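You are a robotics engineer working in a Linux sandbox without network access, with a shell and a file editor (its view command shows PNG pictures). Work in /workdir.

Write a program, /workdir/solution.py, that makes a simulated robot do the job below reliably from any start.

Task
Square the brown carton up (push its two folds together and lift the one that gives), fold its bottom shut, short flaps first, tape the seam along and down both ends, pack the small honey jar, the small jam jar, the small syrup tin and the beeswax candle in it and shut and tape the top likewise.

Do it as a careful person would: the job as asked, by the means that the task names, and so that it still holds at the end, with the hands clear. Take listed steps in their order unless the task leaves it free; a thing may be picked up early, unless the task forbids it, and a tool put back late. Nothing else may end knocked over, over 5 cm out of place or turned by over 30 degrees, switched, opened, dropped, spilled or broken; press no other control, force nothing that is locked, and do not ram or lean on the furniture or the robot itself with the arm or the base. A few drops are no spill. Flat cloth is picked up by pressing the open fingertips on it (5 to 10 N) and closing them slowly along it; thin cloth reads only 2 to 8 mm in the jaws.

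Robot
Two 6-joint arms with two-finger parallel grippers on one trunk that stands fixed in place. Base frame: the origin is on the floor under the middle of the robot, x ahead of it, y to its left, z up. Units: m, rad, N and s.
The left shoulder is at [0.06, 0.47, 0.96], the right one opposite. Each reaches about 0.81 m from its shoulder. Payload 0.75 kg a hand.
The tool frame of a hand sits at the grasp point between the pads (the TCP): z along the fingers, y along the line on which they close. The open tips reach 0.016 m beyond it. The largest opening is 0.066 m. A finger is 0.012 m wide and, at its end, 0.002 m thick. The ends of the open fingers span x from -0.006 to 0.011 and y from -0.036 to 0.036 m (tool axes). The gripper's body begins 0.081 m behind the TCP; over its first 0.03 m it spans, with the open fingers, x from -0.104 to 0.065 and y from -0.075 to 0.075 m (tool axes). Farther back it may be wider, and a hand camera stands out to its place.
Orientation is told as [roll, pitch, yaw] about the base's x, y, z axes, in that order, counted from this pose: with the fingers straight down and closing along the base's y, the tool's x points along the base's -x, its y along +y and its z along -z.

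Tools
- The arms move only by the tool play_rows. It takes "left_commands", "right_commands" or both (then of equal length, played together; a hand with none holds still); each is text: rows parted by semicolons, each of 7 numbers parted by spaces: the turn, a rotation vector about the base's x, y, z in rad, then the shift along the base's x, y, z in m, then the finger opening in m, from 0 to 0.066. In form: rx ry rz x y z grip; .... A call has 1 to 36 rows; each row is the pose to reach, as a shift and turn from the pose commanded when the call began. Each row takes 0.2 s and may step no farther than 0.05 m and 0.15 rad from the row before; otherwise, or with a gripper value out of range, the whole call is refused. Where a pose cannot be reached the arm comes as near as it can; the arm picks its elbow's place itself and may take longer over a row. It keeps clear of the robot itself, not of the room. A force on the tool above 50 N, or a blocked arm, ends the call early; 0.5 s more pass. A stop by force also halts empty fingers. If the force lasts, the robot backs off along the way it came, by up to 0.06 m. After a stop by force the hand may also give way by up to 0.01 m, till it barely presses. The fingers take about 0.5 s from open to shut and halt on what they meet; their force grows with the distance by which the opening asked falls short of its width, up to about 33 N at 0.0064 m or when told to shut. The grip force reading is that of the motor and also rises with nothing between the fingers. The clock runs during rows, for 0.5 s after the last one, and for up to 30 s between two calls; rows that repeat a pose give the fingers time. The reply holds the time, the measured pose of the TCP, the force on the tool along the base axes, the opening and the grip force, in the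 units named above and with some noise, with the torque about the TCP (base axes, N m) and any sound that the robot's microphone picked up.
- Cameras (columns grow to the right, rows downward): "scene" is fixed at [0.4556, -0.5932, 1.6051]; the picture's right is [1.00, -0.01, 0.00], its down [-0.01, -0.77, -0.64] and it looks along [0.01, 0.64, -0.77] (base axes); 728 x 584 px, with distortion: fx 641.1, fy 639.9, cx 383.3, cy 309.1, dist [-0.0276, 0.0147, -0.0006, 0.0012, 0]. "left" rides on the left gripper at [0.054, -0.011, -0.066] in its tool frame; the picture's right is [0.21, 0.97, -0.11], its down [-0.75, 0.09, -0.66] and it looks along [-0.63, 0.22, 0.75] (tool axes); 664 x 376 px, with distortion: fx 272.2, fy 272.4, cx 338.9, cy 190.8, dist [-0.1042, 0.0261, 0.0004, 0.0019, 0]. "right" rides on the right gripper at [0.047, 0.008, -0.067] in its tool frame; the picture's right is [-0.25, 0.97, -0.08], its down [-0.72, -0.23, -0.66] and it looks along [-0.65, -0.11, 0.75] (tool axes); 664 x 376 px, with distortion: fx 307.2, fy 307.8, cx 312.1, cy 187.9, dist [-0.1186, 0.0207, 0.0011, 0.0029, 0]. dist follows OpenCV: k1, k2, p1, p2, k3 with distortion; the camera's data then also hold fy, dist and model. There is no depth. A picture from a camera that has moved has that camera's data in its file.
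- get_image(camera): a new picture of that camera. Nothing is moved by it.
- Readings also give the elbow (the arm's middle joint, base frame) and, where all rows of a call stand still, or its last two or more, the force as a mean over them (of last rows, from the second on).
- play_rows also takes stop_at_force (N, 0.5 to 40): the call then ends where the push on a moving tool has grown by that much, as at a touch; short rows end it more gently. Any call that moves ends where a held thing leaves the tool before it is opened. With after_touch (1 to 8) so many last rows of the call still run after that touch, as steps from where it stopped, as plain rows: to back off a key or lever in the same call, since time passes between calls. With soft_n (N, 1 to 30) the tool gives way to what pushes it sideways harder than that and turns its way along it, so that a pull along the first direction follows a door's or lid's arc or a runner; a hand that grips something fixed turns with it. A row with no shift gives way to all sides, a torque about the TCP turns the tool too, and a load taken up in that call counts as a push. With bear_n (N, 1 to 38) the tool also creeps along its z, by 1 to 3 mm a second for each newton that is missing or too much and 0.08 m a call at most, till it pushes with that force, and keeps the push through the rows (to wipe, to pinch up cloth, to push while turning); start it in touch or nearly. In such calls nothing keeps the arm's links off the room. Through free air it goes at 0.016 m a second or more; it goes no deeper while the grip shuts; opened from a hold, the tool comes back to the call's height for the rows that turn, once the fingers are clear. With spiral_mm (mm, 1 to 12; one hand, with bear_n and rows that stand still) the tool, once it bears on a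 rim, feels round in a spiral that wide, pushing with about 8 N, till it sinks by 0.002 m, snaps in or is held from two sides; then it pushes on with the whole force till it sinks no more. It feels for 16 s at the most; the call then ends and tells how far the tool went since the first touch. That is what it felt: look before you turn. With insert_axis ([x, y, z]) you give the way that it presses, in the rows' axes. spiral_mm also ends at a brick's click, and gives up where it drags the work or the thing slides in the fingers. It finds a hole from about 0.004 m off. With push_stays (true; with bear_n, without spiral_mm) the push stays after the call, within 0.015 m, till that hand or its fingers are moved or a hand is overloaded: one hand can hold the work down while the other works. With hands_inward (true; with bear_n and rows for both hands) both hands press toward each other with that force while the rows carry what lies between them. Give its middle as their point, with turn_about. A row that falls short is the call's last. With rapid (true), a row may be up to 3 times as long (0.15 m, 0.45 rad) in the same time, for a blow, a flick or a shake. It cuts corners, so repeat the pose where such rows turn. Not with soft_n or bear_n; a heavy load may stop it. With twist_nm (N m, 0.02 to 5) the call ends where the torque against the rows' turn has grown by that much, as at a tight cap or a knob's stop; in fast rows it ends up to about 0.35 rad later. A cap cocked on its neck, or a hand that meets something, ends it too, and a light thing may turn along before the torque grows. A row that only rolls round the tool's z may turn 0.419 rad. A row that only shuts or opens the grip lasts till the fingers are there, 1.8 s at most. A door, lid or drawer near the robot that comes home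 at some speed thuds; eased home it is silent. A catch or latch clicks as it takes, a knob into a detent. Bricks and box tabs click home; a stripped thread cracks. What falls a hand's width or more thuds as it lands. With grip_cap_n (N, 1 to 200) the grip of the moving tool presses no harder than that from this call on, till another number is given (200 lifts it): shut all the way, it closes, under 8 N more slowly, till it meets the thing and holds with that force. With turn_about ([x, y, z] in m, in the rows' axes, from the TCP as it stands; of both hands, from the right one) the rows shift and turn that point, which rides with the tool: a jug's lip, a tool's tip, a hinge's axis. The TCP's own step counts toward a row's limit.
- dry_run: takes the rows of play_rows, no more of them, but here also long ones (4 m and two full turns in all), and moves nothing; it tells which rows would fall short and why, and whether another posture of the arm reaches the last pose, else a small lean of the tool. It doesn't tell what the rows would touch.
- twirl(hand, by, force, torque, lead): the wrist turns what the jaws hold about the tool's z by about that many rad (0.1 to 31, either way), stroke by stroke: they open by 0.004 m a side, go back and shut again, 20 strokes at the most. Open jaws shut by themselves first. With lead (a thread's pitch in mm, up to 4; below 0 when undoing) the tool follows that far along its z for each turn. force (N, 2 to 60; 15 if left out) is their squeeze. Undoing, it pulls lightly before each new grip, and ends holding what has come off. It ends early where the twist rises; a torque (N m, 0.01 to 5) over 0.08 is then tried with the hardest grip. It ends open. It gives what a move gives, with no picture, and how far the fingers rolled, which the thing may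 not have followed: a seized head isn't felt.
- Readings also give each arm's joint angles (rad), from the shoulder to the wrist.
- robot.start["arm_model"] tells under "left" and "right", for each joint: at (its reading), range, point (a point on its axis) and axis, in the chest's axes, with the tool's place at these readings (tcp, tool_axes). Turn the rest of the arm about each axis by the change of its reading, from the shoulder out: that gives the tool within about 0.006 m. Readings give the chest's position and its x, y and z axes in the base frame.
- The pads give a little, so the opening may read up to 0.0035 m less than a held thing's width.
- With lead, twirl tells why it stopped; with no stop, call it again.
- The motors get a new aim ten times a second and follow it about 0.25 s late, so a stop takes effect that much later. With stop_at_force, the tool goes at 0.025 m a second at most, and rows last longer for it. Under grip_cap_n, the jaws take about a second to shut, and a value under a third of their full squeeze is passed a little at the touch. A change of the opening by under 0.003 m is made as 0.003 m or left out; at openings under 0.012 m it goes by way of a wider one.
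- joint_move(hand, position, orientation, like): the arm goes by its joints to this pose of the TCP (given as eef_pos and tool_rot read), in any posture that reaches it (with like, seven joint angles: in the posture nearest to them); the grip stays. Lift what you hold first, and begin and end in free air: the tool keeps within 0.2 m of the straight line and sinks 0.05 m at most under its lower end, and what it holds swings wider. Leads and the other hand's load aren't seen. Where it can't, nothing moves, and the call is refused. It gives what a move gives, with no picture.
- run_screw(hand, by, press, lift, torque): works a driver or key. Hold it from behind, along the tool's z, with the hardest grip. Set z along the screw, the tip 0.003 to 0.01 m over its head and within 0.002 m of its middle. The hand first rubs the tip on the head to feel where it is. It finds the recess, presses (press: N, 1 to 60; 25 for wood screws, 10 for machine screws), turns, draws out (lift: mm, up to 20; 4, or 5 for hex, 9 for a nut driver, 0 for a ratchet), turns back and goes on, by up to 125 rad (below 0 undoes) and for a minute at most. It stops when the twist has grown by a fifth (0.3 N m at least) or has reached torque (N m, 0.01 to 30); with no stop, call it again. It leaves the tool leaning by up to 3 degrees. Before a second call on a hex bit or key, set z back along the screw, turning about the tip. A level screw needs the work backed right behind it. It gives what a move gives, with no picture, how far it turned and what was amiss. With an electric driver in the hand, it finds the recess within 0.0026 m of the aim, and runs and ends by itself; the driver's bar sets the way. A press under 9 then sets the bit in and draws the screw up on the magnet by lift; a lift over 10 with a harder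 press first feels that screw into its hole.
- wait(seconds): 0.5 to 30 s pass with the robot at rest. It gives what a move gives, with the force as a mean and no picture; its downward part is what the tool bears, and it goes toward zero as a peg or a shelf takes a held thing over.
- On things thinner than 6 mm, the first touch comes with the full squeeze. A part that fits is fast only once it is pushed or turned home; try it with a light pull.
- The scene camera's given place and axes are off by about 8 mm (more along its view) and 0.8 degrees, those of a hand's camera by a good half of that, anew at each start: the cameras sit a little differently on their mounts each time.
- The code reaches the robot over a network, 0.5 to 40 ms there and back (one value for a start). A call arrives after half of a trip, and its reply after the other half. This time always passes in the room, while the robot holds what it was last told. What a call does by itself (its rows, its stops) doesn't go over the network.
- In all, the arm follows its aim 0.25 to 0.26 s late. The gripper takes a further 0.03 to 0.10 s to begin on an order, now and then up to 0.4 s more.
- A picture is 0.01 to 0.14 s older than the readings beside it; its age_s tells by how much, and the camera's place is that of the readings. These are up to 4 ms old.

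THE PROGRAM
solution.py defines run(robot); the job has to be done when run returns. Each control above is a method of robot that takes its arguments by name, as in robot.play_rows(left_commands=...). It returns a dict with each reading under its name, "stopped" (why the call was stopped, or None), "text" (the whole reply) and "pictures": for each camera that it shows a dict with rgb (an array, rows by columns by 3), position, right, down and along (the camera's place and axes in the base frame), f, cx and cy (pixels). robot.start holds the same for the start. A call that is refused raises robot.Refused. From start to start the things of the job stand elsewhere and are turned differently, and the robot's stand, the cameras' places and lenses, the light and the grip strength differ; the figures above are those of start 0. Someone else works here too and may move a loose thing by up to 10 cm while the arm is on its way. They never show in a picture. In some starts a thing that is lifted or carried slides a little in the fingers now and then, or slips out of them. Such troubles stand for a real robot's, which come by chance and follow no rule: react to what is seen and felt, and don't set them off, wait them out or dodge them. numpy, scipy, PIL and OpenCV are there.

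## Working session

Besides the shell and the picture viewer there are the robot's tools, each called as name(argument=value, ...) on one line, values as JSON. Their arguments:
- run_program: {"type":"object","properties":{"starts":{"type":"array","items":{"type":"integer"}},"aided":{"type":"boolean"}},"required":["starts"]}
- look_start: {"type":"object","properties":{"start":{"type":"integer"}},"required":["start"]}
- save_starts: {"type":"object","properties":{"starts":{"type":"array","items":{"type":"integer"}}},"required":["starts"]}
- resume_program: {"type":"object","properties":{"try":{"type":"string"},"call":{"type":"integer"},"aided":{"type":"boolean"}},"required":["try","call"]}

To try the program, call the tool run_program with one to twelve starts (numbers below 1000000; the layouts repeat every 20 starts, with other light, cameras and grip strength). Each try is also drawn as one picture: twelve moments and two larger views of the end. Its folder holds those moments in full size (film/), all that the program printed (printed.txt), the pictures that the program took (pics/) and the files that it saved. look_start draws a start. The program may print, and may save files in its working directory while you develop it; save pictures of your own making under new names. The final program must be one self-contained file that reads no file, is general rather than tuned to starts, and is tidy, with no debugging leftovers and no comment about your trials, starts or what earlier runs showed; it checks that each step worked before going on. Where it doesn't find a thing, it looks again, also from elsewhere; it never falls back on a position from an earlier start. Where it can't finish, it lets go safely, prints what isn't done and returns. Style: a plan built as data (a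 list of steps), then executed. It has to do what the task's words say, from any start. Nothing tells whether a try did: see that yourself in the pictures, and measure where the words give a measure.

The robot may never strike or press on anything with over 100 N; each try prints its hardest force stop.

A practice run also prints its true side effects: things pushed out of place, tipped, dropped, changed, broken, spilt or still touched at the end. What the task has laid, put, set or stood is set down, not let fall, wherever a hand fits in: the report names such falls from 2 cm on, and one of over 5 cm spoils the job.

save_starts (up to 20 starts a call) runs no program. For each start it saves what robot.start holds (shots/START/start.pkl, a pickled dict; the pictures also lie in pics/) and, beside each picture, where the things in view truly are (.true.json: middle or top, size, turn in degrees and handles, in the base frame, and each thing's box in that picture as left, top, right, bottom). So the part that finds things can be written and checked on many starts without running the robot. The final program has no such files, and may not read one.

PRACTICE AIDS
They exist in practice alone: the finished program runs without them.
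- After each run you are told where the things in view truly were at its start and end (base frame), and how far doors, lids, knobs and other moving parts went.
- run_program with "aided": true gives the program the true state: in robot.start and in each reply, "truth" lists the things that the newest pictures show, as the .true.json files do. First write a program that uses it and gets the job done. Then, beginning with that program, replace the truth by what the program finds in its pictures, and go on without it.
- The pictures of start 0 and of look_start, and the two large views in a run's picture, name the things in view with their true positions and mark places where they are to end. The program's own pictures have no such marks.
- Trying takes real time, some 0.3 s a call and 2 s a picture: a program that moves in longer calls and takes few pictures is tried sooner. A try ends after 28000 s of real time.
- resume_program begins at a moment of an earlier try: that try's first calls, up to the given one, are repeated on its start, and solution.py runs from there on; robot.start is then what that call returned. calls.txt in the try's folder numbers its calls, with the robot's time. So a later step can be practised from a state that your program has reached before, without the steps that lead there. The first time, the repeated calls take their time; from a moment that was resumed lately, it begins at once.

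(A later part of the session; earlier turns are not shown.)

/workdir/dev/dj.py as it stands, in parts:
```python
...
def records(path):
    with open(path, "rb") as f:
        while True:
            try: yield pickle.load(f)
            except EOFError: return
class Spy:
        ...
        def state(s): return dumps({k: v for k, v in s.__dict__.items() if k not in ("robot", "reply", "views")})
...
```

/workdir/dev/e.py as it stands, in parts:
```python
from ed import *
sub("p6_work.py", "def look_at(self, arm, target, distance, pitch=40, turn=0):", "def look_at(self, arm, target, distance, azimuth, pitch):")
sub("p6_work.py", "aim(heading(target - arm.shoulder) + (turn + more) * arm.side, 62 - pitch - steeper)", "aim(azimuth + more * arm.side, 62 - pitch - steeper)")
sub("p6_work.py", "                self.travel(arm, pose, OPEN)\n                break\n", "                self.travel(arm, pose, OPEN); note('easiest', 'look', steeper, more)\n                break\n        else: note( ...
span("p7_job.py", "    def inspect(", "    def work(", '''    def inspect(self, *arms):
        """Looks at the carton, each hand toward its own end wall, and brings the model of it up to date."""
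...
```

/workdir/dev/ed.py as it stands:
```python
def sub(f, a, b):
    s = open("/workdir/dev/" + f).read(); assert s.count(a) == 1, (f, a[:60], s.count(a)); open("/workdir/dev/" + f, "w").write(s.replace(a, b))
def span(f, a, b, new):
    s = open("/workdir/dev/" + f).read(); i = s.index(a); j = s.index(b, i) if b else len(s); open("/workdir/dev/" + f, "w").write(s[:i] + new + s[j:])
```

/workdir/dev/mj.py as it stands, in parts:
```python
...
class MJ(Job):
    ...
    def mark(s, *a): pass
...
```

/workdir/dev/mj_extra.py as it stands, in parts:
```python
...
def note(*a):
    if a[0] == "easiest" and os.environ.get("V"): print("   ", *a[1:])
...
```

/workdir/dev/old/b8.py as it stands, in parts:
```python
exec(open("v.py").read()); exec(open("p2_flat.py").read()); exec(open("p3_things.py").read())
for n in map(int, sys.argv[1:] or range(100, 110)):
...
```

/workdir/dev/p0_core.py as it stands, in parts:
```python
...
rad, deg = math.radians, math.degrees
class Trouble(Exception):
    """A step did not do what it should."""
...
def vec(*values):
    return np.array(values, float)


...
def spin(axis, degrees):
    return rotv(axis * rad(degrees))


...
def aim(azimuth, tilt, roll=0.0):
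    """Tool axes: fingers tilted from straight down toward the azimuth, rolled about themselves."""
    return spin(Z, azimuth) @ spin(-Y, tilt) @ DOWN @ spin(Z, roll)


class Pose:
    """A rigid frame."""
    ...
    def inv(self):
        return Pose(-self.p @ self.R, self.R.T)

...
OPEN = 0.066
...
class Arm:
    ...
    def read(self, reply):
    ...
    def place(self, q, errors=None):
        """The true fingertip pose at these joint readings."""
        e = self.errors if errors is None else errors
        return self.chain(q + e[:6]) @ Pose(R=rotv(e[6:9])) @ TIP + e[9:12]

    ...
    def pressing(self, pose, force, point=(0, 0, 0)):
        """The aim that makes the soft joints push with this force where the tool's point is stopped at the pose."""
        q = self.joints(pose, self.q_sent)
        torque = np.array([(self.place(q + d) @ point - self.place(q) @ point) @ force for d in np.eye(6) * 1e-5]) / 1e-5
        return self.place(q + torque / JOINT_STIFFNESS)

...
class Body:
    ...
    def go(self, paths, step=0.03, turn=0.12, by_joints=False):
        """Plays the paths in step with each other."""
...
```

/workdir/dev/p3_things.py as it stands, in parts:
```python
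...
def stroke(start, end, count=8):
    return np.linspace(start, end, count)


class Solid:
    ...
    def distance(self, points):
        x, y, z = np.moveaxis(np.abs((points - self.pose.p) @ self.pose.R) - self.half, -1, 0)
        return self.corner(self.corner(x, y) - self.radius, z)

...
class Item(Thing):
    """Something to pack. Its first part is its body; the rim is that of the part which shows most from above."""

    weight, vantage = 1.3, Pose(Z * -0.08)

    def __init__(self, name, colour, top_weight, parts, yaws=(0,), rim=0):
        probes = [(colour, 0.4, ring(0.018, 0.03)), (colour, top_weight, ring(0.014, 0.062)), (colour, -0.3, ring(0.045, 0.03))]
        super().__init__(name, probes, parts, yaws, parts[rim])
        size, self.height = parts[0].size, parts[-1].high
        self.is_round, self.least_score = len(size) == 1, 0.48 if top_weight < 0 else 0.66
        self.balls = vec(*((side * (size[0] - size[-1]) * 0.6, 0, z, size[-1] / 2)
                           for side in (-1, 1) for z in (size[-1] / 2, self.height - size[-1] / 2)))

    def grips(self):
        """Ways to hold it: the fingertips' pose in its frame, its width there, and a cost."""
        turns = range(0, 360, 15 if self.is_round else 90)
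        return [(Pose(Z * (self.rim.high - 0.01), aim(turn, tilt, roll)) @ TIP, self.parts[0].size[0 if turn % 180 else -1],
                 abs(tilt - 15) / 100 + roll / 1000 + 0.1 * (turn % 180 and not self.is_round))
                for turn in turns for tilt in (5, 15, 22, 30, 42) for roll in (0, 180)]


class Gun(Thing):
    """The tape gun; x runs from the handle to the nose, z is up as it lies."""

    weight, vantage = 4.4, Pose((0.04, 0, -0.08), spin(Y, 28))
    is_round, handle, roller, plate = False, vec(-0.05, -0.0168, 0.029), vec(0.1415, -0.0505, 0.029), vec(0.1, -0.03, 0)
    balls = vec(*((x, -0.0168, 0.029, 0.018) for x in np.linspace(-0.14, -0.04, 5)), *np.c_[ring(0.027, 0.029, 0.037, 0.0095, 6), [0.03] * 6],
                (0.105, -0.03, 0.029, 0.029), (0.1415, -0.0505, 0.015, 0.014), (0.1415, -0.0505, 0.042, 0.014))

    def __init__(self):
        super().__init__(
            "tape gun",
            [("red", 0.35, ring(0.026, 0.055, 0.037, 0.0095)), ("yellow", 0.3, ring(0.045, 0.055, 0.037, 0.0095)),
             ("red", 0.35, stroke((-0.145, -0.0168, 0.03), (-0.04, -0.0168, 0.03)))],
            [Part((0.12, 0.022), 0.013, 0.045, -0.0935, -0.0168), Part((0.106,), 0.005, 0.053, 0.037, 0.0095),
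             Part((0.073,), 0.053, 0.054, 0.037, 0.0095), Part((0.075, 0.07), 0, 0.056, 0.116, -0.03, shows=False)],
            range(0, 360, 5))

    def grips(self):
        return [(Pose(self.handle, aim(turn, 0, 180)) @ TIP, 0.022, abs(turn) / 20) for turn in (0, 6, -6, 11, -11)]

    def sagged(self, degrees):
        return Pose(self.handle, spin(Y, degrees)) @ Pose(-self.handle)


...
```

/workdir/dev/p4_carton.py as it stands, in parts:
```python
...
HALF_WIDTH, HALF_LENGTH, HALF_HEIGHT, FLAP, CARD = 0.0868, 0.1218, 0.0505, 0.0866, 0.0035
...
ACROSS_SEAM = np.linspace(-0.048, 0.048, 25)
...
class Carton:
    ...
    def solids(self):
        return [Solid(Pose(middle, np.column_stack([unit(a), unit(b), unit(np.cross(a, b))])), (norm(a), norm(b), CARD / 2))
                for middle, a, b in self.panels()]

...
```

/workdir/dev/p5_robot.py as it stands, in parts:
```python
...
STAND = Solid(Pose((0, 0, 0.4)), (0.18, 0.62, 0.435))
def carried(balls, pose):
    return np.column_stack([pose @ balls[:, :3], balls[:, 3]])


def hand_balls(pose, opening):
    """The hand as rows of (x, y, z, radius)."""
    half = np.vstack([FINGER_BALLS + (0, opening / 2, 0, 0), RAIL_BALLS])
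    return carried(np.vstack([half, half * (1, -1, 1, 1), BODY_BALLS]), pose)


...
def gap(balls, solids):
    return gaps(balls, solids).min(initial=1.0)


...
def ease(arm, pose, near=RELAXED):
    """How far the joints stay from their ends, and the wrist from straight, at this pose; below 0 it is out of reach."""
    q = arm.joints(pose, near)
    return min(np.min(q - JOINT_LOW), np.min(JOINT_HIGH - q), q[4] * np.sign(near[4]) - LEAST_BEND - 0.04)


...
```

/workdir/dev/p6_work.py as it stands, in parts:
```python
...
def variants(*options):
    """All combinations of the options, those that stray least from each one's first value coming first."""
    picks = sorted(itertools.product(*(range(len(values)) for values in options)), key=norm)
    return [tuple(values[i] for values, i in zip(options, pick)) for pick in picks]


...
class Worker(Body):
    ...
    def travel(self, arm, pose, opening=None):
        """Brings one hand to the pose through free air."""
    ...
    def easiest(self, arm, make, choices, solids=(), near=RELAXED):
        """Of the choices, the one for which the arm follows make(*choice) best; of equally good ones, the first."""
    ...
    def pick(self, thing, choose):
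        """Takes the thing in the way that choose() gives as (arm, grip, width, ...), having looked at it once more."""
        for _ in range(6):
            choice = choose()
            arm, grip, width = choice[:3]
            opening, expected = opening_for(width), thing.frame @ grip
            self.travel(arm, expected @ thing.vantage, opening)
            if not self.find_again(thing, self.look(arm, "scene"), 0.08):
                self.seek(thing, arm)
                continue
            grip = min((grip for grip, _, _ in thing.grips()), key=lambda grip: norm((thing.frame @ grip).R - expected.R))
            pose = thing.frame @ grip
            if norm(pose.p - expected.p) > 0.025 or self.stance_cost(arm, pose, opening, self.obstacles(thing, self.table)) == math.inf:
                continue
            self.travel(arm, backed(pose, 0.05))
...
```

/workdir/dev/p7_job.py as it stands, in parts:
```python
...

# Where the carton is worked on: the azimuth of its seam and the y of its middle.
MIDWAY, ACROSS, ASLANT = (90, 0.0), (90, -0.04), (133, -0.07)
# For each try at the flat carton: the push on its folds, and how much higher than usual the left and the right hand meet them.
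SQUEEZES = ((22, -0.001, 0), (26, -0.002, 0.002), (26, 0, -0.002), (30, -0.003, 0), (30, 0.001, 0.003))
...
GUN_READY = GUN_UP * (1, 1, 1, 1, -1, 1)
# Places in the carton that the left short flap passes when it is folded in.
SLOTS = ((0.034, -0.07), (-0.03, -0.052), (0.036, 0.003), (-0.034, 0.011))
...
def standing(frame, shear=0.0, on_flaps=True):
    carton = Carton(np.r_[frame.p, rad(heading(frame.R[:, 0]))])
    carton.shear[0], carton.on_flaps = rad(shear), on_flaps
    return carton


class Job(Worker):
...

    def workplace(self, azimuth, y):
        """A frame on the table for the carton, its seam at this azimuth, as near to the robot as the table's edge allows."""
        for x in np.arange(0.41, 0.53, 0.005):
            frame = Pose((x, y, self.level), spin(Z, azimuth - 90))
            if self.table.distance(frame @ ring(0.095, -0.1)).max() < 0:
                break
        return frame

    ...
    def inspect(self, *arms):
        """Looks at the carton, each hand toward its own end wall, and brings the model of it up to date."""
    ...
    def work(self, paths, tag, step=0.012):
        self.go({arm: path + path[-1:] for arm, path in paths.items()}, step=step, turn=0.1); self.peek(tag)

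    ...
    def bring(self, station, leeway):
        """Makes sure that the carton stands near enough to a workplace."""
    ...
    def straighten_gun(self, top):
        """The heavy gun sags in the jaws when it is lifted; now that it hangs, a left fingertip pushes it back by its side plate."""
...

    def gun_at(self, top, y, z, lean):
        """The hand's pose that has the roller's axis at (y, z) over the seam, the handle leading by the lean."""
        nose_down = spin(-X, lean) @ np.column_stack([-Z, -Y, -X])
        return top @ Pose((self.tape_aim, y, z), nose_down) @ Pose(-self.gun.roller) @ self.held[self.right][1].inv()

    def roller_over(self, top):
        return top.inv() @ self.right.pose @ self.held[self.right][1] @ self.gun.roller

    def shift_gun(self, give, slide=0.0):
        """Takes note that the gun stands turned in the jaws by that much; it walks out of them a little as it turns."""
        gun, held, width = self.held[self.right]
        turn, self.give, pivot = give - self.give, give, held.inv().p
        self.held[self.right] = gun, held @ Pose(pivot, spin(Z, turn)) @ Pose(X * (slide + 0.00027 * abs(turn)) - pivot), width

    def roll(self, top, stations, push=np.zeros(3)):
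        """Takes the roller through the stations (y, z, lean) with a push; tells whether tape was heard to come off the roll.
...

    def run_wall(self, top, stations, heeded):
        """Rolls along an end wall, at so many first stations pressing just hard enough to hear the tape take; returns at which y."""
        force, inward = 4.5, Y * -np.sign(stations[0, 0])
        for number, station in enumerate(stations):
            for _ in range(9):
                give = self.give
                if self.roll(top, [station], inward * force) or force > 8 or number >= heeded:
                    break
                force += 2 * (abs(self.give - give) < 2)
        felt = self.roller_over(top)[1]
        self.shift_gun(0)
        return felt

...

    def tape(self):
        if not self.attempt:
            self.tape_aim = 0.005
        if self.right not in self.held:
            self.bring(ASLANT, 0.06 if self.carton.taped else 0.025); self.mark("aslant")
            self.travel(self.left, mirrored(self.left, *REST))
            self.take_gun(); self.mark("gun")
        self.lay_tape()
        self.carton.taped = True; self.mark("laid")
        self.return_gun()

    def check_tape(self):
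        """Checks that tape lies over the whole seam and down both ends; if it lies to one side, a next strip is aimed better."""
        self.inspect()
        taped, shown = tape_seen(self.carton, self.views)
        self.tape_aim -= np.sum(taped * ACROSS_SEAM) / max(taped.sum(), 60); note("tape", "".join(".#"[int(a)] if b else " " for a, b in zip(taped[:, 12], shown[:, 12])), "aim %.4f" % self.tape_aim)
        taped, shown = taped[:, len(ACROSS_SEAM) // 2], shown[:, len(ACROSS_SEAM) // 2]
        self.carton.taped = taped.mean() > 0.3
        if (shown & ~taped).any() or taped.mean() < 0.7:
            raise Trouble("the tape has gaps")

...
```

```bash
cd /workdir/dev; grep -B1 -A1 "meet the robot" ../runs/10[0-2]_*/notes.txt | cut -c1-230; cat > st2.py <<'E'
exec(open("/workdir/dev/lm.py").read())
import re
for d in sorted(glob.glob("/workdir/runs/09[5-9]_*/notes.txt") + glob.glob("/workdir/runs/10[0-9]_*/notes.txt")):
    d = d[:-10]
    if not os.path.exists(d + "/trace.txt") or not os.path.exists(d + "/marks.pkl"): continue
    M = [m for m in records(d + "/marks.pkl") if m["tag"] == "laid"]
    tr = {int(l.split()[1]): l for l in open(d + "/trace.txt") if l[0] == "R"}
    for m in M:
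        j = state(m["state"])
        if j.carton.on_flaps: continue
        l = tr[m["n"] - 2]; v = [np.array(eval(x)) for x in re.findall(r"\(.*?\)", l)]; q = (v[2] + v[3]) / 100; R = j.right
        P = Pose((v[0] + v[1]) / 1000, R.place(q).R); B = hand_balls(P, 0.022); g = STAND.distance(B[:, :3]) - B[:, 3]; i = g.argmin()
        print(d[-12:], "level %.3f" % j.level, "hand", v[0] + v[1], "e", v[1], "F", v[4], "gap %d ball %d" % (g[i] * 1000, i), B[i, :3].round(3))
E
python3 st2.py
```

```text
../runs/102_start402/notes.txt-roll (10,113,-19) F(-9,-9,1) true(-39,141,-26) slip(-2,1,17)(-15,0) carton(-9,-20,10) g-0
../runs/102_start402/notes.txt:TEXT 659 right hand out of reach, approached as far as the arm can: row 3 (row 3: the arm would meet the robot's body; short by 0.005 m and 0.0 rad)
../runs/102_start402/notes.txt-roll (12,114,-25) F(-12,-11,9) true(-37,142,-32) slip(-2,1,17)(-15,0) carton(-9,-20,10) g-0
--
../runs/102_start402/notes.txt-roll (16,112,-20) F(-10,-10,3) true(-46,145,-25) slip(-4,1,21)(-20,0) carton(-8,-19,10) g-0
../runs/102_start402/notes.txt:TEXT 730 right hand out of reach, approached as far as the arm can: row 3 (row 3: the arm would meet the robot's body; short by 0.006 m and 0.0 rad)
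../runs/102_start402/notes.txt-roll (19,113,-22) F(-12,-11,9) true(-43,147,-28) slip(-4,1,21)(-20,0) carton(-8,-19,10) g-0
102_start304 level 0.745 hand [222 163 913] e [-9  6  6] F [-3 -8  2] gap -2 ball 4 [0.135 0.097 0.848]
102_start304 level 0.745 hand [222 165 912] e [-9  6  5] F [-3 -8  2] gap -4 ball 4 [0.135 0.1   0.847]
102_start400 level 0.740 hand [229 168 910] e [-9  6  5] F [-3 -8  1] gap -4 ball 4 [0.14  0.103 0.847]
102_start401 level 0.730 hand [233 185 913] e [-16   9  16] F [-6  3  5] gap -3 ball 4 [0.154 0.109 0.848]
102_start401 level 0.730 hand [231 182 912] e [-17   8  14] F [-4 -1  6] gap -4 ball 4 [0.151 0.108 0.846]
102_start401 level 0.730 hand [231 183 913] e [-17   9  15] F [-6  4  4] gap -3 ball 4 [0.152 0.109 0.847]
102_start402 level 0.732 hand [233 172 909] e [-2  4 12] F [ -3 -14   6] gap -7 ball 4 [0.143 0.11  0.843]
102_start402 level 0.732 hand [240 158 908] e [ 0  3 20] F [ -1 -16   9] gap -8 ball 4 [0.15  0.096 0.842]
102_start402 level 0.732 hand [243 171 910] e [ 2  3 23] F [ -2 -16   9] gap -7 ball 4 [0.155 0.108 0.843]
102_start403 level 0.737 hand [226 165 907] e [-7  5  6] F [-2 -9  2] gap -8 ball 4 [0.138 0.099 0.843]
102_start406 level 0.737 hand [223 163 909] e [-13   7   6] F [-4 -7  0] gap -6 ball 4 [0.135 0.098 0.844]
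102_start406 level 0.737 hand [225 163 910] e [-8  5  6] F [-2 -7  1] gap -5 ball 4 [0.137 0.097 0.846]
```

View /workdir/runs/102_start401/film/10_1471s.png

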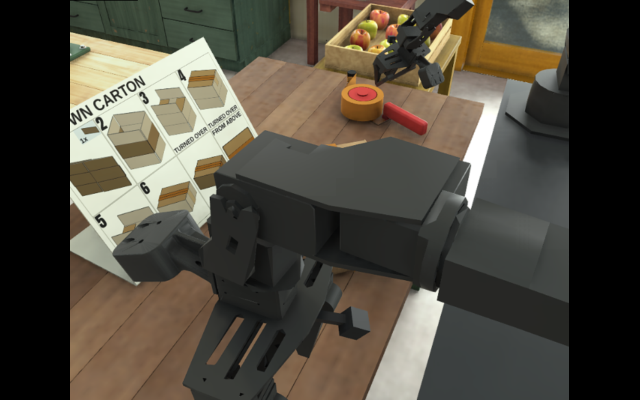

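```bash
cd /workdir/dev; cat > /tmp/e1.py <<'E'
from ed import *
sub("p3_things.py", "weight, vantage = 1.3, Pose(Z * -0.08)", "weight, vantages = 1.3, [Pose(Z * -0.08)]")
sub("p3_things.py", "weight, vantage = 4.4, Pose((0.04, 0, -0.08), spin(Y, 28))", "weight, vantages = 4.4, [Pose((tilt / 700, 0, -0.08), spin(Y, tilt)) for tilt in (28, 21, 14, 0)]")
sub("p6_work.py", "self.travel(arm, expected @ thing.vantage, opening)", "self.travel(arm, next(expected @ vantage for vantage in thing.vantages if ease(arm, expected @ vantage) > 0.04), opening)")
f = "p7_job.py"
sub(f, '''# Where the carton is worked on: the azimuth of its seam and the y of its middle.
MIDWAY, ACROSS, ASLANT = (90, 0.0), (90, -0.04), (133, -0.07)
''', '''# Where the carton is worked on: the azimuth of its seam, and the y and the least x of its middle.
MIDWAY, ACROSS, ASLANT, DRAWN_IN = (90, 0.0, 0.41), (90, -0.04, 0.41), (133, -0.07, 0.41), (128, -0.08, 0.35)
''')
sub(f, '''# Places in the carton that''', '''# Stations of the gun's roller: y along the seam, z over the top, and by how many degrees the handle leads.
WALL = HALF_LENGTH + 0.014
BESIDE_WALL = (-WALL - 0.03, -0.036, -50)
ROUND_EDGE = [(-WALL - 0.012, 0.016, -45), (-WALL + 0.003, 0.038, -20), (-0.107, 0.036, 0)]
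# Places in the carton that''')
sub(f, '''def workplace(self, azimuth, y):''', '''def workplace(self, azimuth, y, least_x=0.41):''')
sub(f, "np.arange(0.41, 0.53, 0.005)", "np.arange(least_x, 0.53, 0.005)")
span(f, "    def gun_at(self, top, y, z, lean):", "    def roller_over", '''    def gun_at(self, top, *station):
        """The hand's pose that has the roller at the station."""
        return top @ Pose(X * self.tape_aim) @ self.gun.rolling(*station) @ self.held[self.right][1].inv()

''')
sub("p3_things.py", '''    def sagged(self, degrees):''', '''    def rolling(self, y, z, lean):
        """Its frame, nose down, when the roller's axis is at (y, z) and the handle leads along y by the lean."""
        return Pose((0, y, z), spin(-X, lean) @ np.column_stack([-Z, -Y, -X])) @ Pose(-self.roller)

    def sagged(self, degrees):''')
span(f, "    def run_wall(self", "    def tape(self):", '''    def run_wall(self, top, stations, force):
        """Rolls along an end wall, pressing harder till the tape is heard to take; returns the roller's y at each station."""
        inward, felt = Y * -np.sign(stations[0][0]), []
        for station in stations:
            for _ in range(9):
                give = self.give
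                if self.roll(top, [station], inward * force) or force > 8:
                    break
                force += 2 * (abs(self.give - give) < 2)
            felt.append(self.roller_over(top)[1])
        self.shift_gun(0)
        return felt

    def start_strip(self, top, force):
        """Lays the tape up the right end wall and onto the top; returns the top's frame as it was felt."""
        felt = self.run_wall(top, stroke((-WALL, -0.042, -50), (-WALL, 0.008, -50), 4), force)
        top = top @ Pose(Y * np.clip(felt[2] + WALL, -0.003, 0.012))
        self.roll(top, ROUND_EDGE)
        self.roll(top, [(-0.107, 0.012, 0)], Z * -8)
        if self.roller_over(top)[2] < 0.002:
            raise Trouble("the roller has missed the top")
        self.shift_gun(self.give, self.roller_over(top)[2] - 0.012)
        return top

    def lay_tape(self):
        """Lays one strip up the right end wall, along the seam and down the left end wall, and tears it off."""
        left, right = self.arms
        self.inspect(left)
        top = self.carton.top

        def astride(turn, tilt):
            return [top @ Pose((0, 0.02, z), aim(-90 + turn, tilt)) for z in (0.075, 0.02, 0.002)]

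        def behind(tilt):
            return [top @ Pose((x, y, z), aim(-130, tilt)) for x, y, z in ((0.15, 0.06, 0.05), (0.035, -0.02, 0.03), (0.03, -0.02, 0.002))]

        def over_stand(z):
            return next((WALL, z, lean) for lean in range(65, 0, -2) if gap(hand_balls(self.gun_at(top, WALL, z, lean), 0), [STAND]) > 0)

        self.straighten_gun(top)
        self.travel(right, self.gun_at(top, *BESIDE_WALL))
        over, lower, hold = astride(*self.easiest(left, astride, variants((0, -12), (45, 38, 30))))
        self.travel(left, over, OPEN)
        self.work({left: [lower, (hold, 0.04), left.pressing(hold, Z * -22)]}, "held")
        self.carton.flaps[:] = rad(90); self.mark("start")
        top = self.start_strip(top, 6.5)
        if "snap" in self.heard:
            self.roll(top, [*ROUND_EDGE[::-1], BESIDE_WALL])
            top = self.start_strip(top, 8.5)
        self.roll(top, stroke((-0.107, 0.012, 0), (-0.04, 0.012, 0), 3), Z * -8)
        aside, lower, hold_again = behind(*self.easiest(left, behind, variants((45, 52, 38, 60))))
        self.go({left: [hold, over, (aside, 0.0)]}, step=0.02)
        self.roll(top, stroke((-0.04, 0.012, 0), (0.095, 0.012, 28), 6), Z * -8)
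        top = top @ Pose(Z * np.clip(self.roller_over(top)[2] - 0.012, -0.01, 0.003))
        self.roll(top, [(0.119, 0.012, 28)], Z * -8)
        self.roll(top, [(0.124, 0.036, 35), (WALL, 0.038, 60), (WALL + 0.015, 0.01, 65), (WALL + 0.012, -0.009, 65)])
        self.work({left: [lower, hold_again, left.pressing(hold_again, Z * -22)]}, "again", step=0.02)
        down = [over_stand(z) for z in (-0.007, -0.028, -0.048)]
        self.run_wall(top, down, 4.5)
        self.roll(top, [down[-1] + vec(0.024, 0, -5), (0.17, -0.04, 30), (0.17, 0.07, 30)])
        self.go({left: [hold_again, lower, aside]}, step=0.02)

    def taping_place(self):
        """The aslant workplace, drawn in as far as the gun needs to start clear of the leaflet."""
        for place in stroke(ASLANT, DRAWN_IN, 5):
            gun = standing(self.workplace(*place), 0, self.carton.on_flaps).top @ self.gun.rolling(*BESIDE_WALL)
            if gap(carried(self.gun.balls, gun), self.leaflet.solids()) > 0.03:
                break
        return place

''')
sub(f, "self.bring(ASLANT, 0.06 if", "self.bring(self.taping_place(), 0.06 if")
span(f, "        self.tape_aim -= np.sum", "        if (shown & ~taped).any()", '''        self.carton.taped = taped.any(axis=1).mean() > 0.6
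        if self.carton.taped:
            self.tape_aim -= np.sum(taped * ACROSS_SEAM) / taped.sum()
        note("tape", "".join(".#"[int(a)] if b else " " for a, b in zip(taped[:, 12], shown[:, 12])), "aim %.4f" % self.tape_aim)
        taped, shown = taped[:, len(ACROSS_SEAM) // 2], shown[:, len(ACROSS_SEAM) // 2]
''')
E
PYTHONPATH=. python3 /tmp/e1.py; cat p4_carton.py; grep -n -B3 -A3 "force on the tool passed" ../runs/102_start402/notes.txt | cut -c1-250 | head -12
```

```text
# ---------------------------------------------------------------- the opened carton

HALF_WIDTH, HALF_LENGTH, HALF_HEIGHT, FLAP, CARD = 0.0868, 0.1218, 0.0505, 0.0866, 0.0035
SHORT_HINGE = 0.0467
LONG_FLAPS, SHORT_FLAPS = [0, 2], [1, 3]
ACROSS_SEAM = np.linspace(-0.048, 0.048, 25)
# Points round a panel, the ways along its edges and the ways out, as shares of its middle and its half sides.
PANEL_EDGES = np.stack([(X + out + along * share, along, out) for along, out in ((Y, Z), (Y, -Z), (Z, Y), (Z, -Y))
                        for share in np.linspace(-0.85, 0.85, 10 if along[1] else 5)], axis=1)


class Carton:
    """The opened carton. Its frame is at its middle, y along the seam and z toward the flaps that are worked on.

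    Sides 0 to 3 face +x, +y, -x and -y. A flap's angle counts inward from upright.
    """

    def __init__(self, place):
        self.place = np.array(place, float)
        self.shear = np.zeros(1)
        self.flaps = np.zeros(4)
        self.lying = False
        self.on_flaps = True
        self.taped = False

    @property
    def frame(self):
        return table_frame(self.place) @ self.tipped(0 if self.lying else 90)

    def tipped(self, degrees):
        """Its frame over the table when it is raised so far from lying on its near wall."""
        side, end = HALF_WIDTH * math.cos(self.shear[0]) + CARD / 2, HALF_HEIGHT + (FLAP if self.on_flaps else CARD / 2)
        return Pose(Z * (side * math.cos(rad(degrees)) + end * math.sin(rad(degrees))), spin(Y, degrees - 90))

    @property
    def skew(self):
        """How far the shear has shifted the far wall."""
        return HALF_WIDTH * vec(math.cos(self.shear[0]) - 1, math.sin(self.shear[0]), 0)

    def hinge(self, side):
        """The middle of a flap's hinge, half the hinge as a vector, and the way inward."""
        across_carton = HALF_WIDTH * vec(math.cos(self.shear[0]), math.sin(self.shear[0]), 0)
        middle, half = (across_carton, Y * HALF_LENGTH) if side in LONG_FLAPS else (Y * HALF_LENGTH, -across_carton)
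        sign = 1 if side < 2 else -1
        height = HALF_HEIGHT if side in LONG_FLAPS else SHORT_HINGE
        return middle * sign + Z * height, half * sign, unit(np.cross(Z, half * sign))

    def on_flap(self, side, degrees, reach, off=0.0, along=0.0):
        """A point off the outer face of a flap at this angle, that far from its hinge."""
        middle, half, inward = self.hinge(side)
        c, s = math.cos(rad(degrees)), math.sin(rad(degrees))
        return middle + unit(half) * along + reach * (c * Z + s * inward) + off * (s * Z - c * inward)

    def grip(self, side, degrees, end, tilt, roll=0):
        """The fingertips' pose that pinches a long flap from the left (1) or right (-1), at its very end if no short flap stands there."""
        hinge = Pose(self.hinge(side)[0], spin(Y, degrees * (side - 1)))
        return hinge @ Pose((0, end * (0.09 if self.flaps[2 - end] > 1 else 0.045), 0.057), aim(-90 * end, tilt, roll))

    def flap_through(self, side, point):
        """The angle of the flap whose outer face touches the point, and the point's distance from the hinge."""
        middle, _, inward = self.hinge(side)
        across_hinge, up = (point - middle) @ inward, (point - middle)[2]
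        reach = math.hypot(across_hinge, up)
        return deg(math.atan2(across_hinge, up) + 0.003 / reach), reach

    def resistance(self, side, point, extra=0.0):
        """The force at this point that bends the flap from where it rests to there."""
        angle, reach = self.flap_through(side, point)
        rest = deg(self.flaps[side])
        torque = np.interp(angle, (rest, 15 + rest + abs(rest) / 2), (0, 0.28 if side in LONG_FLAPS else 0.2)) + extra
        return (self.on_flap(side, angle, 0, -1) - self.on_flap(side, angle, 0)) * torque / reach

    def panels(self):
        """Walls, then flaps, each as its middle and two half sides in the base frame."""
        walls, flaps = [], []
        depth = HALF_HEIGHT + FLAP * self.on_flaps
        for side, angle in enumerate(self.flaps):
            middle, half, inward = self.hinge(side)
            up = Z * (middle[2] + depth - 0.004 * (self.on_flaps and side in SHORT_FLAPS)) / 2
            out = (math.cos(angle) * Z + math.sin(angle) * inward) * FLAP / 2
            walls.append((middle - up, half, up))
            flaps.append((middle + out, half - unit(half) * 0.0038, out))
        frame = self.frame
        return np.array(walls + flaps) @ frame.R.T + np.outer((1, 0, 0), frame.p)

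    def solids(self):
        return [Solid(Pose(middle, np.column_stack([unit(a), unit(b), unit(np.cross(a, b))])), (norm(a), norm(b), CARD / 2))
                for middle, a, b in self.panels()]

    def edges(self):
        """Points on the edges of all panels, the ways along the edges and the ways out from them."""
        return (PANEL_EDGES[:, None] @ self.panels()).reshape(3, -1, 3)


def edge_field(view, blur):
    """The way that edges run round each pixel, as a complex number of twice their angle; about 1 long on a clear edge."""
    colours = contrasts(view.smooth)
    slope = np.gradient(colours, axis=0) - 1j * np.gradient(colours, axis=1)
    field = np.sum(slope ** 2, axis=2) / (np.sum(np.abs(slope) ** 2, axis=2) + 0.01)
    return cv2.GaussianBlur(np.dstack([field.real, field.imag]), (0, 0), blur) @ (1, 1j) * math.hypot(1, blur * 0.7)


def edge_fit(carton, fields, shifts=np.zeros((1, 3))):
    """For each shift of the carton and each point on its edges: how clearly a view shows it, or nan where none could."""
    (points, along, _), solids, fits = carton.edges(), carton.solids(), []
    for view, field in fields.items():
        pose = view.pose
        seen = in_sight(points, pose.p, solids)
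        run = (view.project(points[seen] + along[seen] * 0.01, pose) - view.project(points[seen], pose)) @ (1, 1j)
        pixels = view.project(points[seen] + shifts[:, None], pose)
        columns, rows = np.moveaxis(np.clip(pixels + 0.5, 0, view.size - 1).astype(int), -1, 0)
        fit = (field[rows, columns] * np.exp(-2j * np.angle(run))).real
        fits.append(np.where(view.holds(pixels) & view.shows(pixels), fit.clip(0, 1), np.nan))
    return np.hstack(fits)


def search_place(carton, views, count):
    """Tries places, turns and shears so many steps round those that the carton is thought to have, and keeps the best."""
    fields, steps = {view: edge_field(view, 4) for view in views}, np.arange(-count, count + 1)
    shifts = lattice(steps * 0.01, steps * 0.01, [0]).reshape(-1, 3)
    trials = itertools.product(carton.place + np.outer(steps, (0, 0, 0, rad(4))), carton.shear + np.unique(steps // 2)[:, None] * rad(6))
    results = []
    for carton.place, carton.shear in trials:
        gains = np.nansum(edge_fit(carton, fields, shifts) - 0.2, axis=1)
        results.append((gains.max(), carton.place + np.r_[shifts[gains.argmax()], 0], carton.shear))
    _, carton.place, carton.shear = max(results, key=lambda result: result[0])


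def search_flaps(carton, fields):
    """Tries each flap at all angles and keeps the best; in doubt, the one that it is thought to have."""
    for side in LONG_FLAPS + SHORT_FLAPS + LONG_FLAPS:
        expected, results = carton.flaps[side], []
        for carton.flaps[side] in np.radians(range(-40, 131, 4)):
            surprise = min(abs(carton.flaps[side] - expected), 0.5)
            results.append((np.nansum(edge_fit(carton, fields) - 0.45) - 5 * surprise, carton.flaps[side]))
        carton.flaps[side] = max(results)[1]


def refine_carton(carton, views):
    """Fits place, shear and flap angles to the edges that lie near to where they are thought to be."""
    def misses():
        points = carton.edges()[0]
        return np.concatenate([np.sum((view.project(points[good], pose) - found) * weights, axis=1)
                               for view, pose, (good, found, weights) in zip(views, poses, matches)])

    poses = [view.pose for view in views]
    unknowns = [(values, values.copy(), spreads) for values, spreads in
                ((carton.place, vec(0.02, 0.02, 1e-5, 0.1)), (carton.shear, vec(0.1)), (carton.flaps, np.full(4, 1e-4 if carton.taped else 0.05)))]
    for reach in (0.008, 0.005, 0.003):
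        points, along, out = carton.edges()
        matches = []
        for view, pose in zip(views, poses):
            found, normals, span, change = strongest_edges(view, points, along, out, reach)
            good = (change > 0.25) & view.holds(found) & in_sight(points, pose.p, carton.solids())
            matches.append((good, found[good], (normals / (1 + span / 2)[:, None])[good]))
        adjust(unknowns, misses)


def fit_carton(carton, views, count):
    """How well the views show the edges of a copy of the carton that is fitted to them, from 0 to 1, and that copy."""
    carton, fields = copy.deepcopy(carton), {view: edge_field(view, 2) for view in views}
    search_place(carton, views, count)
    refine_carton(carton, views)
    if not carton.taped:
        search_flaps(carton, fields)
    refine_carton(carton, views)
    fit = edge_fit(carton, fields)
    return np.nansum(fit) / max(np.isfinite(fit).sum(), 150), carton


def tape_seen(carton, views):
    """For rows of points across the seam, from one end wall over the top to the other: where the views show tape, and where anything."""
    top, end = HALF_HEIGHT + CARD / 2, HALF_LENGTH + CARD / 2
    seam = np.vstack([stroke((0, -end, top - 0.022), (0, -end, top - 0.008), 3), stroke((0, -0.11, top), (0, 0.11, top), 19),
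                      stroke((0, end, top - 0.012), (0, end, top - 0.038), 3)])
    points = carton.frame @ (seam[:, None] + np.outer(ACROSS_SEAM, X))
    taped = shown = False
    for view in views:
        pixels = view.project(points)
        seen = view.holds(pixels) & view.shows(pixels) & in_sight(points, view.pose.p, carton.solids())
        taped, shown = taped | seen & (view.tones(pixels)[..., :2].sum(axis=-1) > 0.75), shown | seen
    return taped, shown
16-touch L(2,124,1) e(2,2,2) F(-9,6,10) R(-6,-263,28) e(0,-2,-4) F(-4,-5,1) lw=2
17-touch L(2,123,1) e(4,6,0) F(-6,8,7) R(-5,-261,30) e(1,-3,-3) F(-1,-7,-1) lw=2
18-touch L(3,122,2) e(13,30,-6) F(-3,24,6) R(-2,-261,32) e(3,-18,-10) F(-3,-27,-2) lw=3
19:TEXT 88 stopped in row 1 (left hand): the force on the tool passed its limit at 50 N (the readings are from after the stop); the commanded pose is now the measured one
20:TROUBLE square the carton up [1550, 1525, 1512, 233, 271, 2171, 1173] the move was stopped in row 1 (left hand): the force on the tool passed its limit at 50 N 
21-flat 0.38 300 0.21
22-easiest <lambda> (0, 12, 32) 0.0
23-easiest <lambda> (0,) 0.0
```

```bash
cd /workdir/dev; grep "^[LR] 8[3-9] \|^[LR] 90 " ../runs/102_start402/trace.txt | cut -c1-130; sed -n 10,19p ../runs/102_start402/notes.txt | cut -c1-150; sed -n 86,90p ../runs/102_start402/calls.txt | cut -c1-330; grep -l "force on the tool passed" ../runs/09[0-9]_*/notes.txt ../runs/10*/notes.txt
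```

```text
L 83 (435,151,733) (-1,0,1) q(-41,80,166,-106,83,62) (0,0,0,0,0,0) F(-10,6,9) w0.0000/26
R 83 (339,-232,762) (-4,-1,-4) q(42,40,229,121,51,-61) (0,1,0,0,0,-1) F(3,2,-8) w0.0659/0
L 84 (434,147,733) (3,2,1) q(-42,80,166,-107,82,61) (1,0,0,1,1,-1) F(-9,8,9) w0.0000/25
R 84 (340,-225,763) (-2,-2,-4) q(44,41,227,120,50,-58) (0,1,1,1,-1,-2) F(-4,-3,3) w0.0659/0
L 85 (434,147,732) (3,2,2) q(-42,80,166,-107,82,61) (1,0,-1,1,1,-1) F(-7,8,10) w0.0000/26
R 85 (340,-225,763) (-1,-2,-4) q(44,40,227,120,50,-58) (0,1,0,0,-1,0) F(-5,-4,1) w0.0659/0
L 86 (431,142,733) (5,5,0) q(-43,81,166,-108,83,61) (1,0,0,1,0,0) F(-4,9,7) w0.0000/26
R 86 (341,-222,765) (0,-3,-3) q(44,40,227,121,51,-58) (-1,1,0,0,0,0) F(-3,-6,-1) w0.0659/0
L 87 (418,120,740) (19,26,-6) q(-47,81,165,-113,85,61) (6,0,0,3,-1,2) F(2,24,6) w0.0000/26
R 87 (345,-207,774) (-1,-18,-10) q(46,40,225,125,52,-58) (-3,1,2,-4,-1,2) F(-9,-25,-2) w0.0661/0
L 88 (420,118,744) (17,29,-11) q(-47,80,165,-114,85,61) (6,1,0,4,-1,3) F(-2,0,3) w0.0000/27
R 88 (346,-195,832) (-1,-30,-68) q(50,24,221,98,59,-20) (-7,18,6,25,-8,-36) F(1,0,0) w0.0659/0
L 89 (437,146,734) (0,0,0) q(-41,81,165,-110,84,64) (0,0,0,0,0,0) F(-1,1,2) w0.0000/27
R 89 (345,-226,764) (0,0,0) q(43,41,226,122,51,-57) (0,0,0,0,0,0) F(1,0,0) w0.0659/0
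L 90 (444,177,776) (-2,2,-4) q(-34,70,170,-102,91,59) (0,0,1,0,-1,0) F(8,-4,-6) w0.0000/25
R 90 (345,-226,764) (0,0,0) q(43,41,226,122,51,-57) (0,0,0,0,0,0) F(2,0,-1) w0.0659/0
picked syrup tin left w0.036 score 1.24 33.0
put syrup tin (4,-1,11)
MARK parked call 79 t=121.8
down L(-1,127,1) e(-1,0,0) F(-11,4,9) R(-10,-270,25) e(-4,-2,-2) F(-5,-4,5) lw=2
down L(-1,127,1) e(-1,0,1) F(-11,4,9) R(-9,-270,26) e(-4,-2,-4) F(3,3,-8) lw=2
touch L(2,125,2) e(2,3,1) F(-10,6,9) R(-8,-264,27) e(-2,-3,-4) F(-3,-4,3) lw=2
touch L(2,124,1) e(2,2,2) F(-9,6,10) R(-6,-263,28) e(0,-2,-4) F(-4,-5,1) lw=2
touch L(2,123,1) e(4,6,0) F(-6,8,7) R(-5,-261,30) e(1,-3,-3) F(-1,-7,-1) lw=2
touch L(3,122,2) e(13,30,-6) F(-3,24,6) R(-2,-261,32) e(3,-18,-10) F(-3,-27,-2) lw=3
TEXT 88 stopped in row 1 (left hand): the force on the tool passed its limit at 50 N (the readings are from after the stop); the commanded pose is now
86 135.1 s play_rows
87 136.6 s play_rows
88 137.3 s play_rows
89 138.0 s play_rows
90 139.3 s play_rows
../runs/093_start212/notes.txt
../runs/093_start213/notes.txt
../runs/093_start218/notes.txt
../runs/098_start315/notes.txt
../runs/102_start402/notes.txt
```

```bash
cd /workdir/dev; cat > /tmp/e2.py <<'E'
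from ed import *
sub("p4_carton.py", '''    def tipped(self, degrees):''', '''    @property
    def top(self):
        """The frame at the middle of the seam."""
        return self.frame @ Pose(Z * (HALF_HEIGHT + CARD / 2))

    def tipped(self, degrees):''')
span("p4_carton.py", "    top, end = HALF_HEIGHT + CARD / 2", "    taped = shown = False", '''    end = HALF_LENGTH + CARD / 2
    seam = np.vstack([stroke((0, -end, -0.022), (0, -end, -0.008), 3), stroke(Y * -0.11, Y * 0.11, 19), stroke((0, end, -0.012), (0, end, -0.038), 3)])
    points = carton.top @ (seam[:, None] + np.outer(ACROSS_SEAM, X))
''')
E
PYTHONPATH=. python3 /tmp/e2.py; cat w.py | head -60; sed -n 178,320p p3_things.py; (./m4 > /tmp/m4.txt 2>&1 &)
```

```text
"""offline: loads all parts + harness; looks(run_dir) rebuilds the views"""
import glob as _g, os as _o, sys
for _f in sorted(_g.glob("/workdir/dev/p[0-9]_*.py")) + ["/workdir/dev/dj.py"]: exec(compile(open(_f).read(), _f, "exec"))
sys.path.insert(0, "/workdir/dev"); from plot import grid
def rdir(run, n=""): return sorted(_g.glob(f"/workdir/runs/{run:03d}_*{n}"))[0]
class State: pass
def state(blob):
    j = object.__new__(globals().get("Job", Worker)); j.__dict__.update(loads(blob)); return j
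def looks(d, j=None, tags=None):
    """views of a run, tied to the cameras of state j (default: last mark)"""
    j = j or state(list(records(d + "/marks.pkl"))[-1]["state"]); cams = {c.name: c for c in j.cameras.values()}; out = []
    files = [f for f in sorted(_g.glob(d + "/pics/*.png"), key=lambda f: int(_o.path.basename(f).split("_")[0]))]; R = list(records(d + "/looks.pkl")); files = files[-len(R):]
    for r, f in zip(R, files):
        if r["cam"] not in cams or (tags and r["tag"] not in tags): continue
        assert r["cam"] in f
        then = state(r["state"]); c = cams[r["cam"]]
        if c.arm: a = getattr(then, c.name); keep = c.arm.reading, c.arm.q; c.arm.reading, c.arm.q = a.reading, a.q
        v = View(c, dict(r["pic"], rgb=cv2.imread(f)[..., ::-1].copy())); v.then, v.T, v.tag, v.n, v.fresh = then, r["T"], r["tag"], r["n"], r["fresh"]; out.append(v)
        if c.arm: c.arm.reading, c.arm.q = keep
    return j, out
def draw(v, P=(), col=(0, 255, 0), im=None, s=1, px=False):
    if im is None: im = cv2.resize(v.rgb[..., ::-1], None, fx=s, fy=s, interpolation=cv2.INTER_CUBIC if s > 1 else cv2.INTER_AREA)
    if len(P):
        for u in (P if px else v.project(np.reshape(P, (-1, 3)))):
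            if v.holds(u): cv2.circle(im, tuple((((u + .5) * s - .5) * 16).astype(int)), 16, col, -1, cv2.LINE_AA, 4)
    return im
def patch(v, im, c, r=0.05, size=100):
    k = r * v.focus[0] / (v.pose.inv() @ c)[2]; u = v.project(c); h = size / 2
    return cv2.warpAffine(im, np.array([[k / h, 0, u[0] - k], [0, k / h, u[1] - k]]), (size, size), flags=cv2.WARP_INVERSE_MAP | cv2.INTER_LINEAR)
                pixels = view.project((self.grid + Z * height).astype(np.float32))
                (ux, vx), (uy, vy) = (np.moveaxis(np.gradient(pixels, axis=axis), -1, 0) for axis in (0, 1))
                weight = np.sqrt(np.abs(ux * vy - uy * vx)).clip(0, 2) / 2 * view.shows(pixels) * is_open
                colours = contrasts(view.colours(pixels))
                slope = np.gradient(colours, axis=0) + 1j * np.gradient(colours, axis=1)
                found = dict(colour_classes(view.tones(pixels)),
                             edge=np.sum(slope ** 2, axis=2) / (np.sum(np.abs(slope) ** 2, axis=2) + 0.01))
                sums = {name: sums.get(name, 0) + weight * value for name, value in found.items()}
                seen = seen + weight
            self.maps[height] = {name: np.pad(value / np.maximum(seen, 0.5 + len(self.views) / 10), 80) for name, value in sums.items()}
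        return self.maps[height]

    def clear_of(self, solids, margin):
        return np.all([solid.distance(self.grid + Z * 0.03) > margin for solid in solids], axis=0)

    def gather(self, name, points, factors):
        votes, (rows, columns) = self.layer(points[0, 2])[name], self.grid.shape[:2]
        shifts = np.round(points[:, :2] / self.CELL).astype(int) + 80
        return sum(votes[i:i + rows, j:j + columns] * factor for (i, j), factor in zip(shifts, factors)).real / len(points)

    def scores(self, thing):
        """For each cell, how well the thing fits there, and at which yaw."""
        if thing not in self.maps:
            best, yaws = np.full(self.grid.shape[:2], -1.0), np.zeros(self.grid.shape[:2])
            for yaw in thing.yaws:
                turn = spin(Z, yaw).T
                score = sum(self.gather(colour, points @ turn, itertools.repeat(weight)) for colour, weight, points in thing.probes)
                if thing.rim:
                    points, _, out = np.hsplit(thing.rim.outline(Z)[:len(thing.rim.corners)], 3)
                    score = score + self.gather("edge", points @ turn, (out @ turn @ (1, -1j, 0)) ** 2)
                yaws[score > best] = rad(yaw)
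                best = np.maximum(best, score)
            self.maps[thing] = best, yaws
        return self.maps[thing]

    def search(self, thing, allowed=True):
        scores, yaws = self.scores(thing)
        scores = np.where(allowed, scores, -1)
        cell = np.unravel_index(scores.argmax(), scores.shape)
        return scores[cell], np.r_[self.grid[cell], yaws[cell]]


def contrasts(colours):
    """Colours on a scale on which a change of hue counts for more than one of brightness."""
    roots = np.sqrt(colours)
    return roots - 0.6 * roots.mean(axis=-1, keepdims=True)


def strongest_edges(view, points, along, out, reach):
    """For each edge point: the sharpest change of colour across it within reach, the step across, and the change."""
    pixels, normals = across(view, points, along, out)
    span = reach * view.focus[0] / np.linalg.norm(points - view.pose.p, axis=1) + 2
    offsets = np.arange(-math.ceil(span.max()) - 1, math.ceil(span.max()) + 1.1, 0.5)
    colours = contrasts(view.colours(pixels[:, None] + offsets[:, None] * normals[:, None]))
    change = np.linalg.norm(colours[:, 4:] - colours[:, :-4], axis=2)
    offsets = offsets[2:-2]
    best = (change * np.exp(-0.5 * (offsets / span[:, None]) ** 2) * (np.abs(offsets) <= span[:, None])).argmax(axis=1)
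    found = pixels + offsets[best, None] * normals
    return found, normals, span, change[np.arange(len(best)), best] * view.shows(pixels) * view.shows(found)


def thing_edges(view, thing, frame, reach):
    rows = np.vstack([part.outline(frame.inv() @ view.pose.p) for part in thing.parts if part.shows])
    points, along, out = np.hsplit(rows, 3)
    found, normals, span, change = strongest_edges(view, frame @ points, along @ frame.R.T, out @ frame.R.T, reach)
    good = change > 0.5
    return points[good], found[good], (normals / (1 + span / 2)[:, None])[good]


def refine(thing, views, place, reaches):
    """Fits the place to the thing's edges; returns how many edge points agree with it."""
    def misses():
        frame = table_frame(place)
        return np.concatenate([np.sum((view.project(frame @ points, pose) - found) * weights, axis=1)
                               for view, pose, (points, found, weights) in zip(views, poses, edges)])

    poses, expected = [view.pose for view in views], place.copy()
    for reach in reaches:
        edges = [thing_edges(view, thing, table_frame(place), reach) for view in views]
        adjust([(place, expected, vec(0.02, 0.02, 0.0005, 0.5 if len(thing.yaws) > 1 else 1e-4))], misses)
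    return np.sum(np.exp(-(2 * misses()) ** 2))


def locate(thing, votes, allowed=True):
    """Finds the thing in the votes' views; tells whether it is there."""
    score, place = votes.search(thing, allowed)
    thing.score = score
    if score < thing.least_score:
        return False
    if thing.parts:
        views = [view for view in votes.views if view.holds(view.project(place[:3] + Z * 0.03))]
        views = sorted(views, key=lambda view: norm(view.pose.p - place[:3]) / view.focus[0])[:8]
        thing.support = refine(thing, views, place, (0.004, 0.002, 0.001))
    thing.place = place
    return True


def bare_table(votes, flat):
    """Where the views agree on bare table top, in the tone that it has round the flat carton, or on card."""
    rim = flat @ (ring(1, 0, count=60) * (0.2, 0.28, 0) - Y * 0.085)
    samples = np.vstack([view.tones(pixels[view.holds(pixels)]) for view in votes.views for pixels in [view.project(rim)]])
    wood = np.median(samples[~greyness(samples)], axis=0)
    bare, seen = 0, 0
    for view in votes.views:
        pixels = view.project(votes.grid)
        tones = view.tones(pixels)
        other = np.any(list(colour_classes(tones).values()), axis=0) | greyness(tones)
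        strength = tones[..., :2] @ wood[:2] / (wood[:2] @ wood[:2])
        alike = ((np.linalg.norm(tones[..., :2] - strength[..., None] * wood[:2], axis=-1) < 0.05)
                 & (strength > 0.55) & (strength < 1.35) & (np.abs(tones[..., 2] - wood[2]) < 0.55))
        alike |= cardness(tones) > 0.5
        bare = bare + (view.shows(pixels) & alike)
        seen = seen + (view.shows(pixels) & (alike | ~other))
    return (bare >= 3) & (bare > 0.6 * seen)


def best_run(values):
    """First and last index of the stretch with the greatest sum."""
    sums = np.r_[0, np.cumsum(values)]
    end = np.argmax(sums - np.minimum.accumulate(sums))
    return np.argmin(sums[:end + 1]), end - 1


def find_table(votes, flat):
    """The table as the rectangle that holds most bare top and least else, and the spots on it that are surely table."""
    bare = bare_table(votes, flat)
    gains, points = np.where(bare[::2, ::2], 1.0, -0.7).ravel(), votes.grid[::2, ::2].reshape(-1, 3) - flat.p
    best = (0, None)
    for yaw in range(-44, 45):
        cells = np.round((points @ spin(Z, yaw))[:, :2] / 0.01).astype(int) + 150
        limits = np.array([(140, 160), (130, 160)])
        for axis in (1, 0, 1, 0):
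            band = (cells[:, 1 - axis] >= limits[1 - axis, 0]) & (cells[:, 1 - axis] <= limits[1 - axis, 1])
            profile = np.bincount(cells[band, axis], gains[band])
            limits[axis] = best_run(profile - 1e-6)
        gain = profile[limits[0, 0]:limits[0, 1] + 1].sum()
        if gain > best[0]:
            middle = flat.p + spin(Z, yaw) @ vec(*(limits.mean(axis=1) - 150) * 0.01, -0.4)
            best = (gain, Solid(Pose(middle, spin(Z, yaw)), (*(np.ptp(limits, axis=1) + 1) * 0.005, 0.4)))
    sure = (cv2.blur(bare.astype(float), (31, 31)) > 0.7) & (best[1].distance(votes.grid - Z * 0.1) < -0.055)
    return best[1], votes.grid[::5, ::5][sure[::5, ::5]]
```

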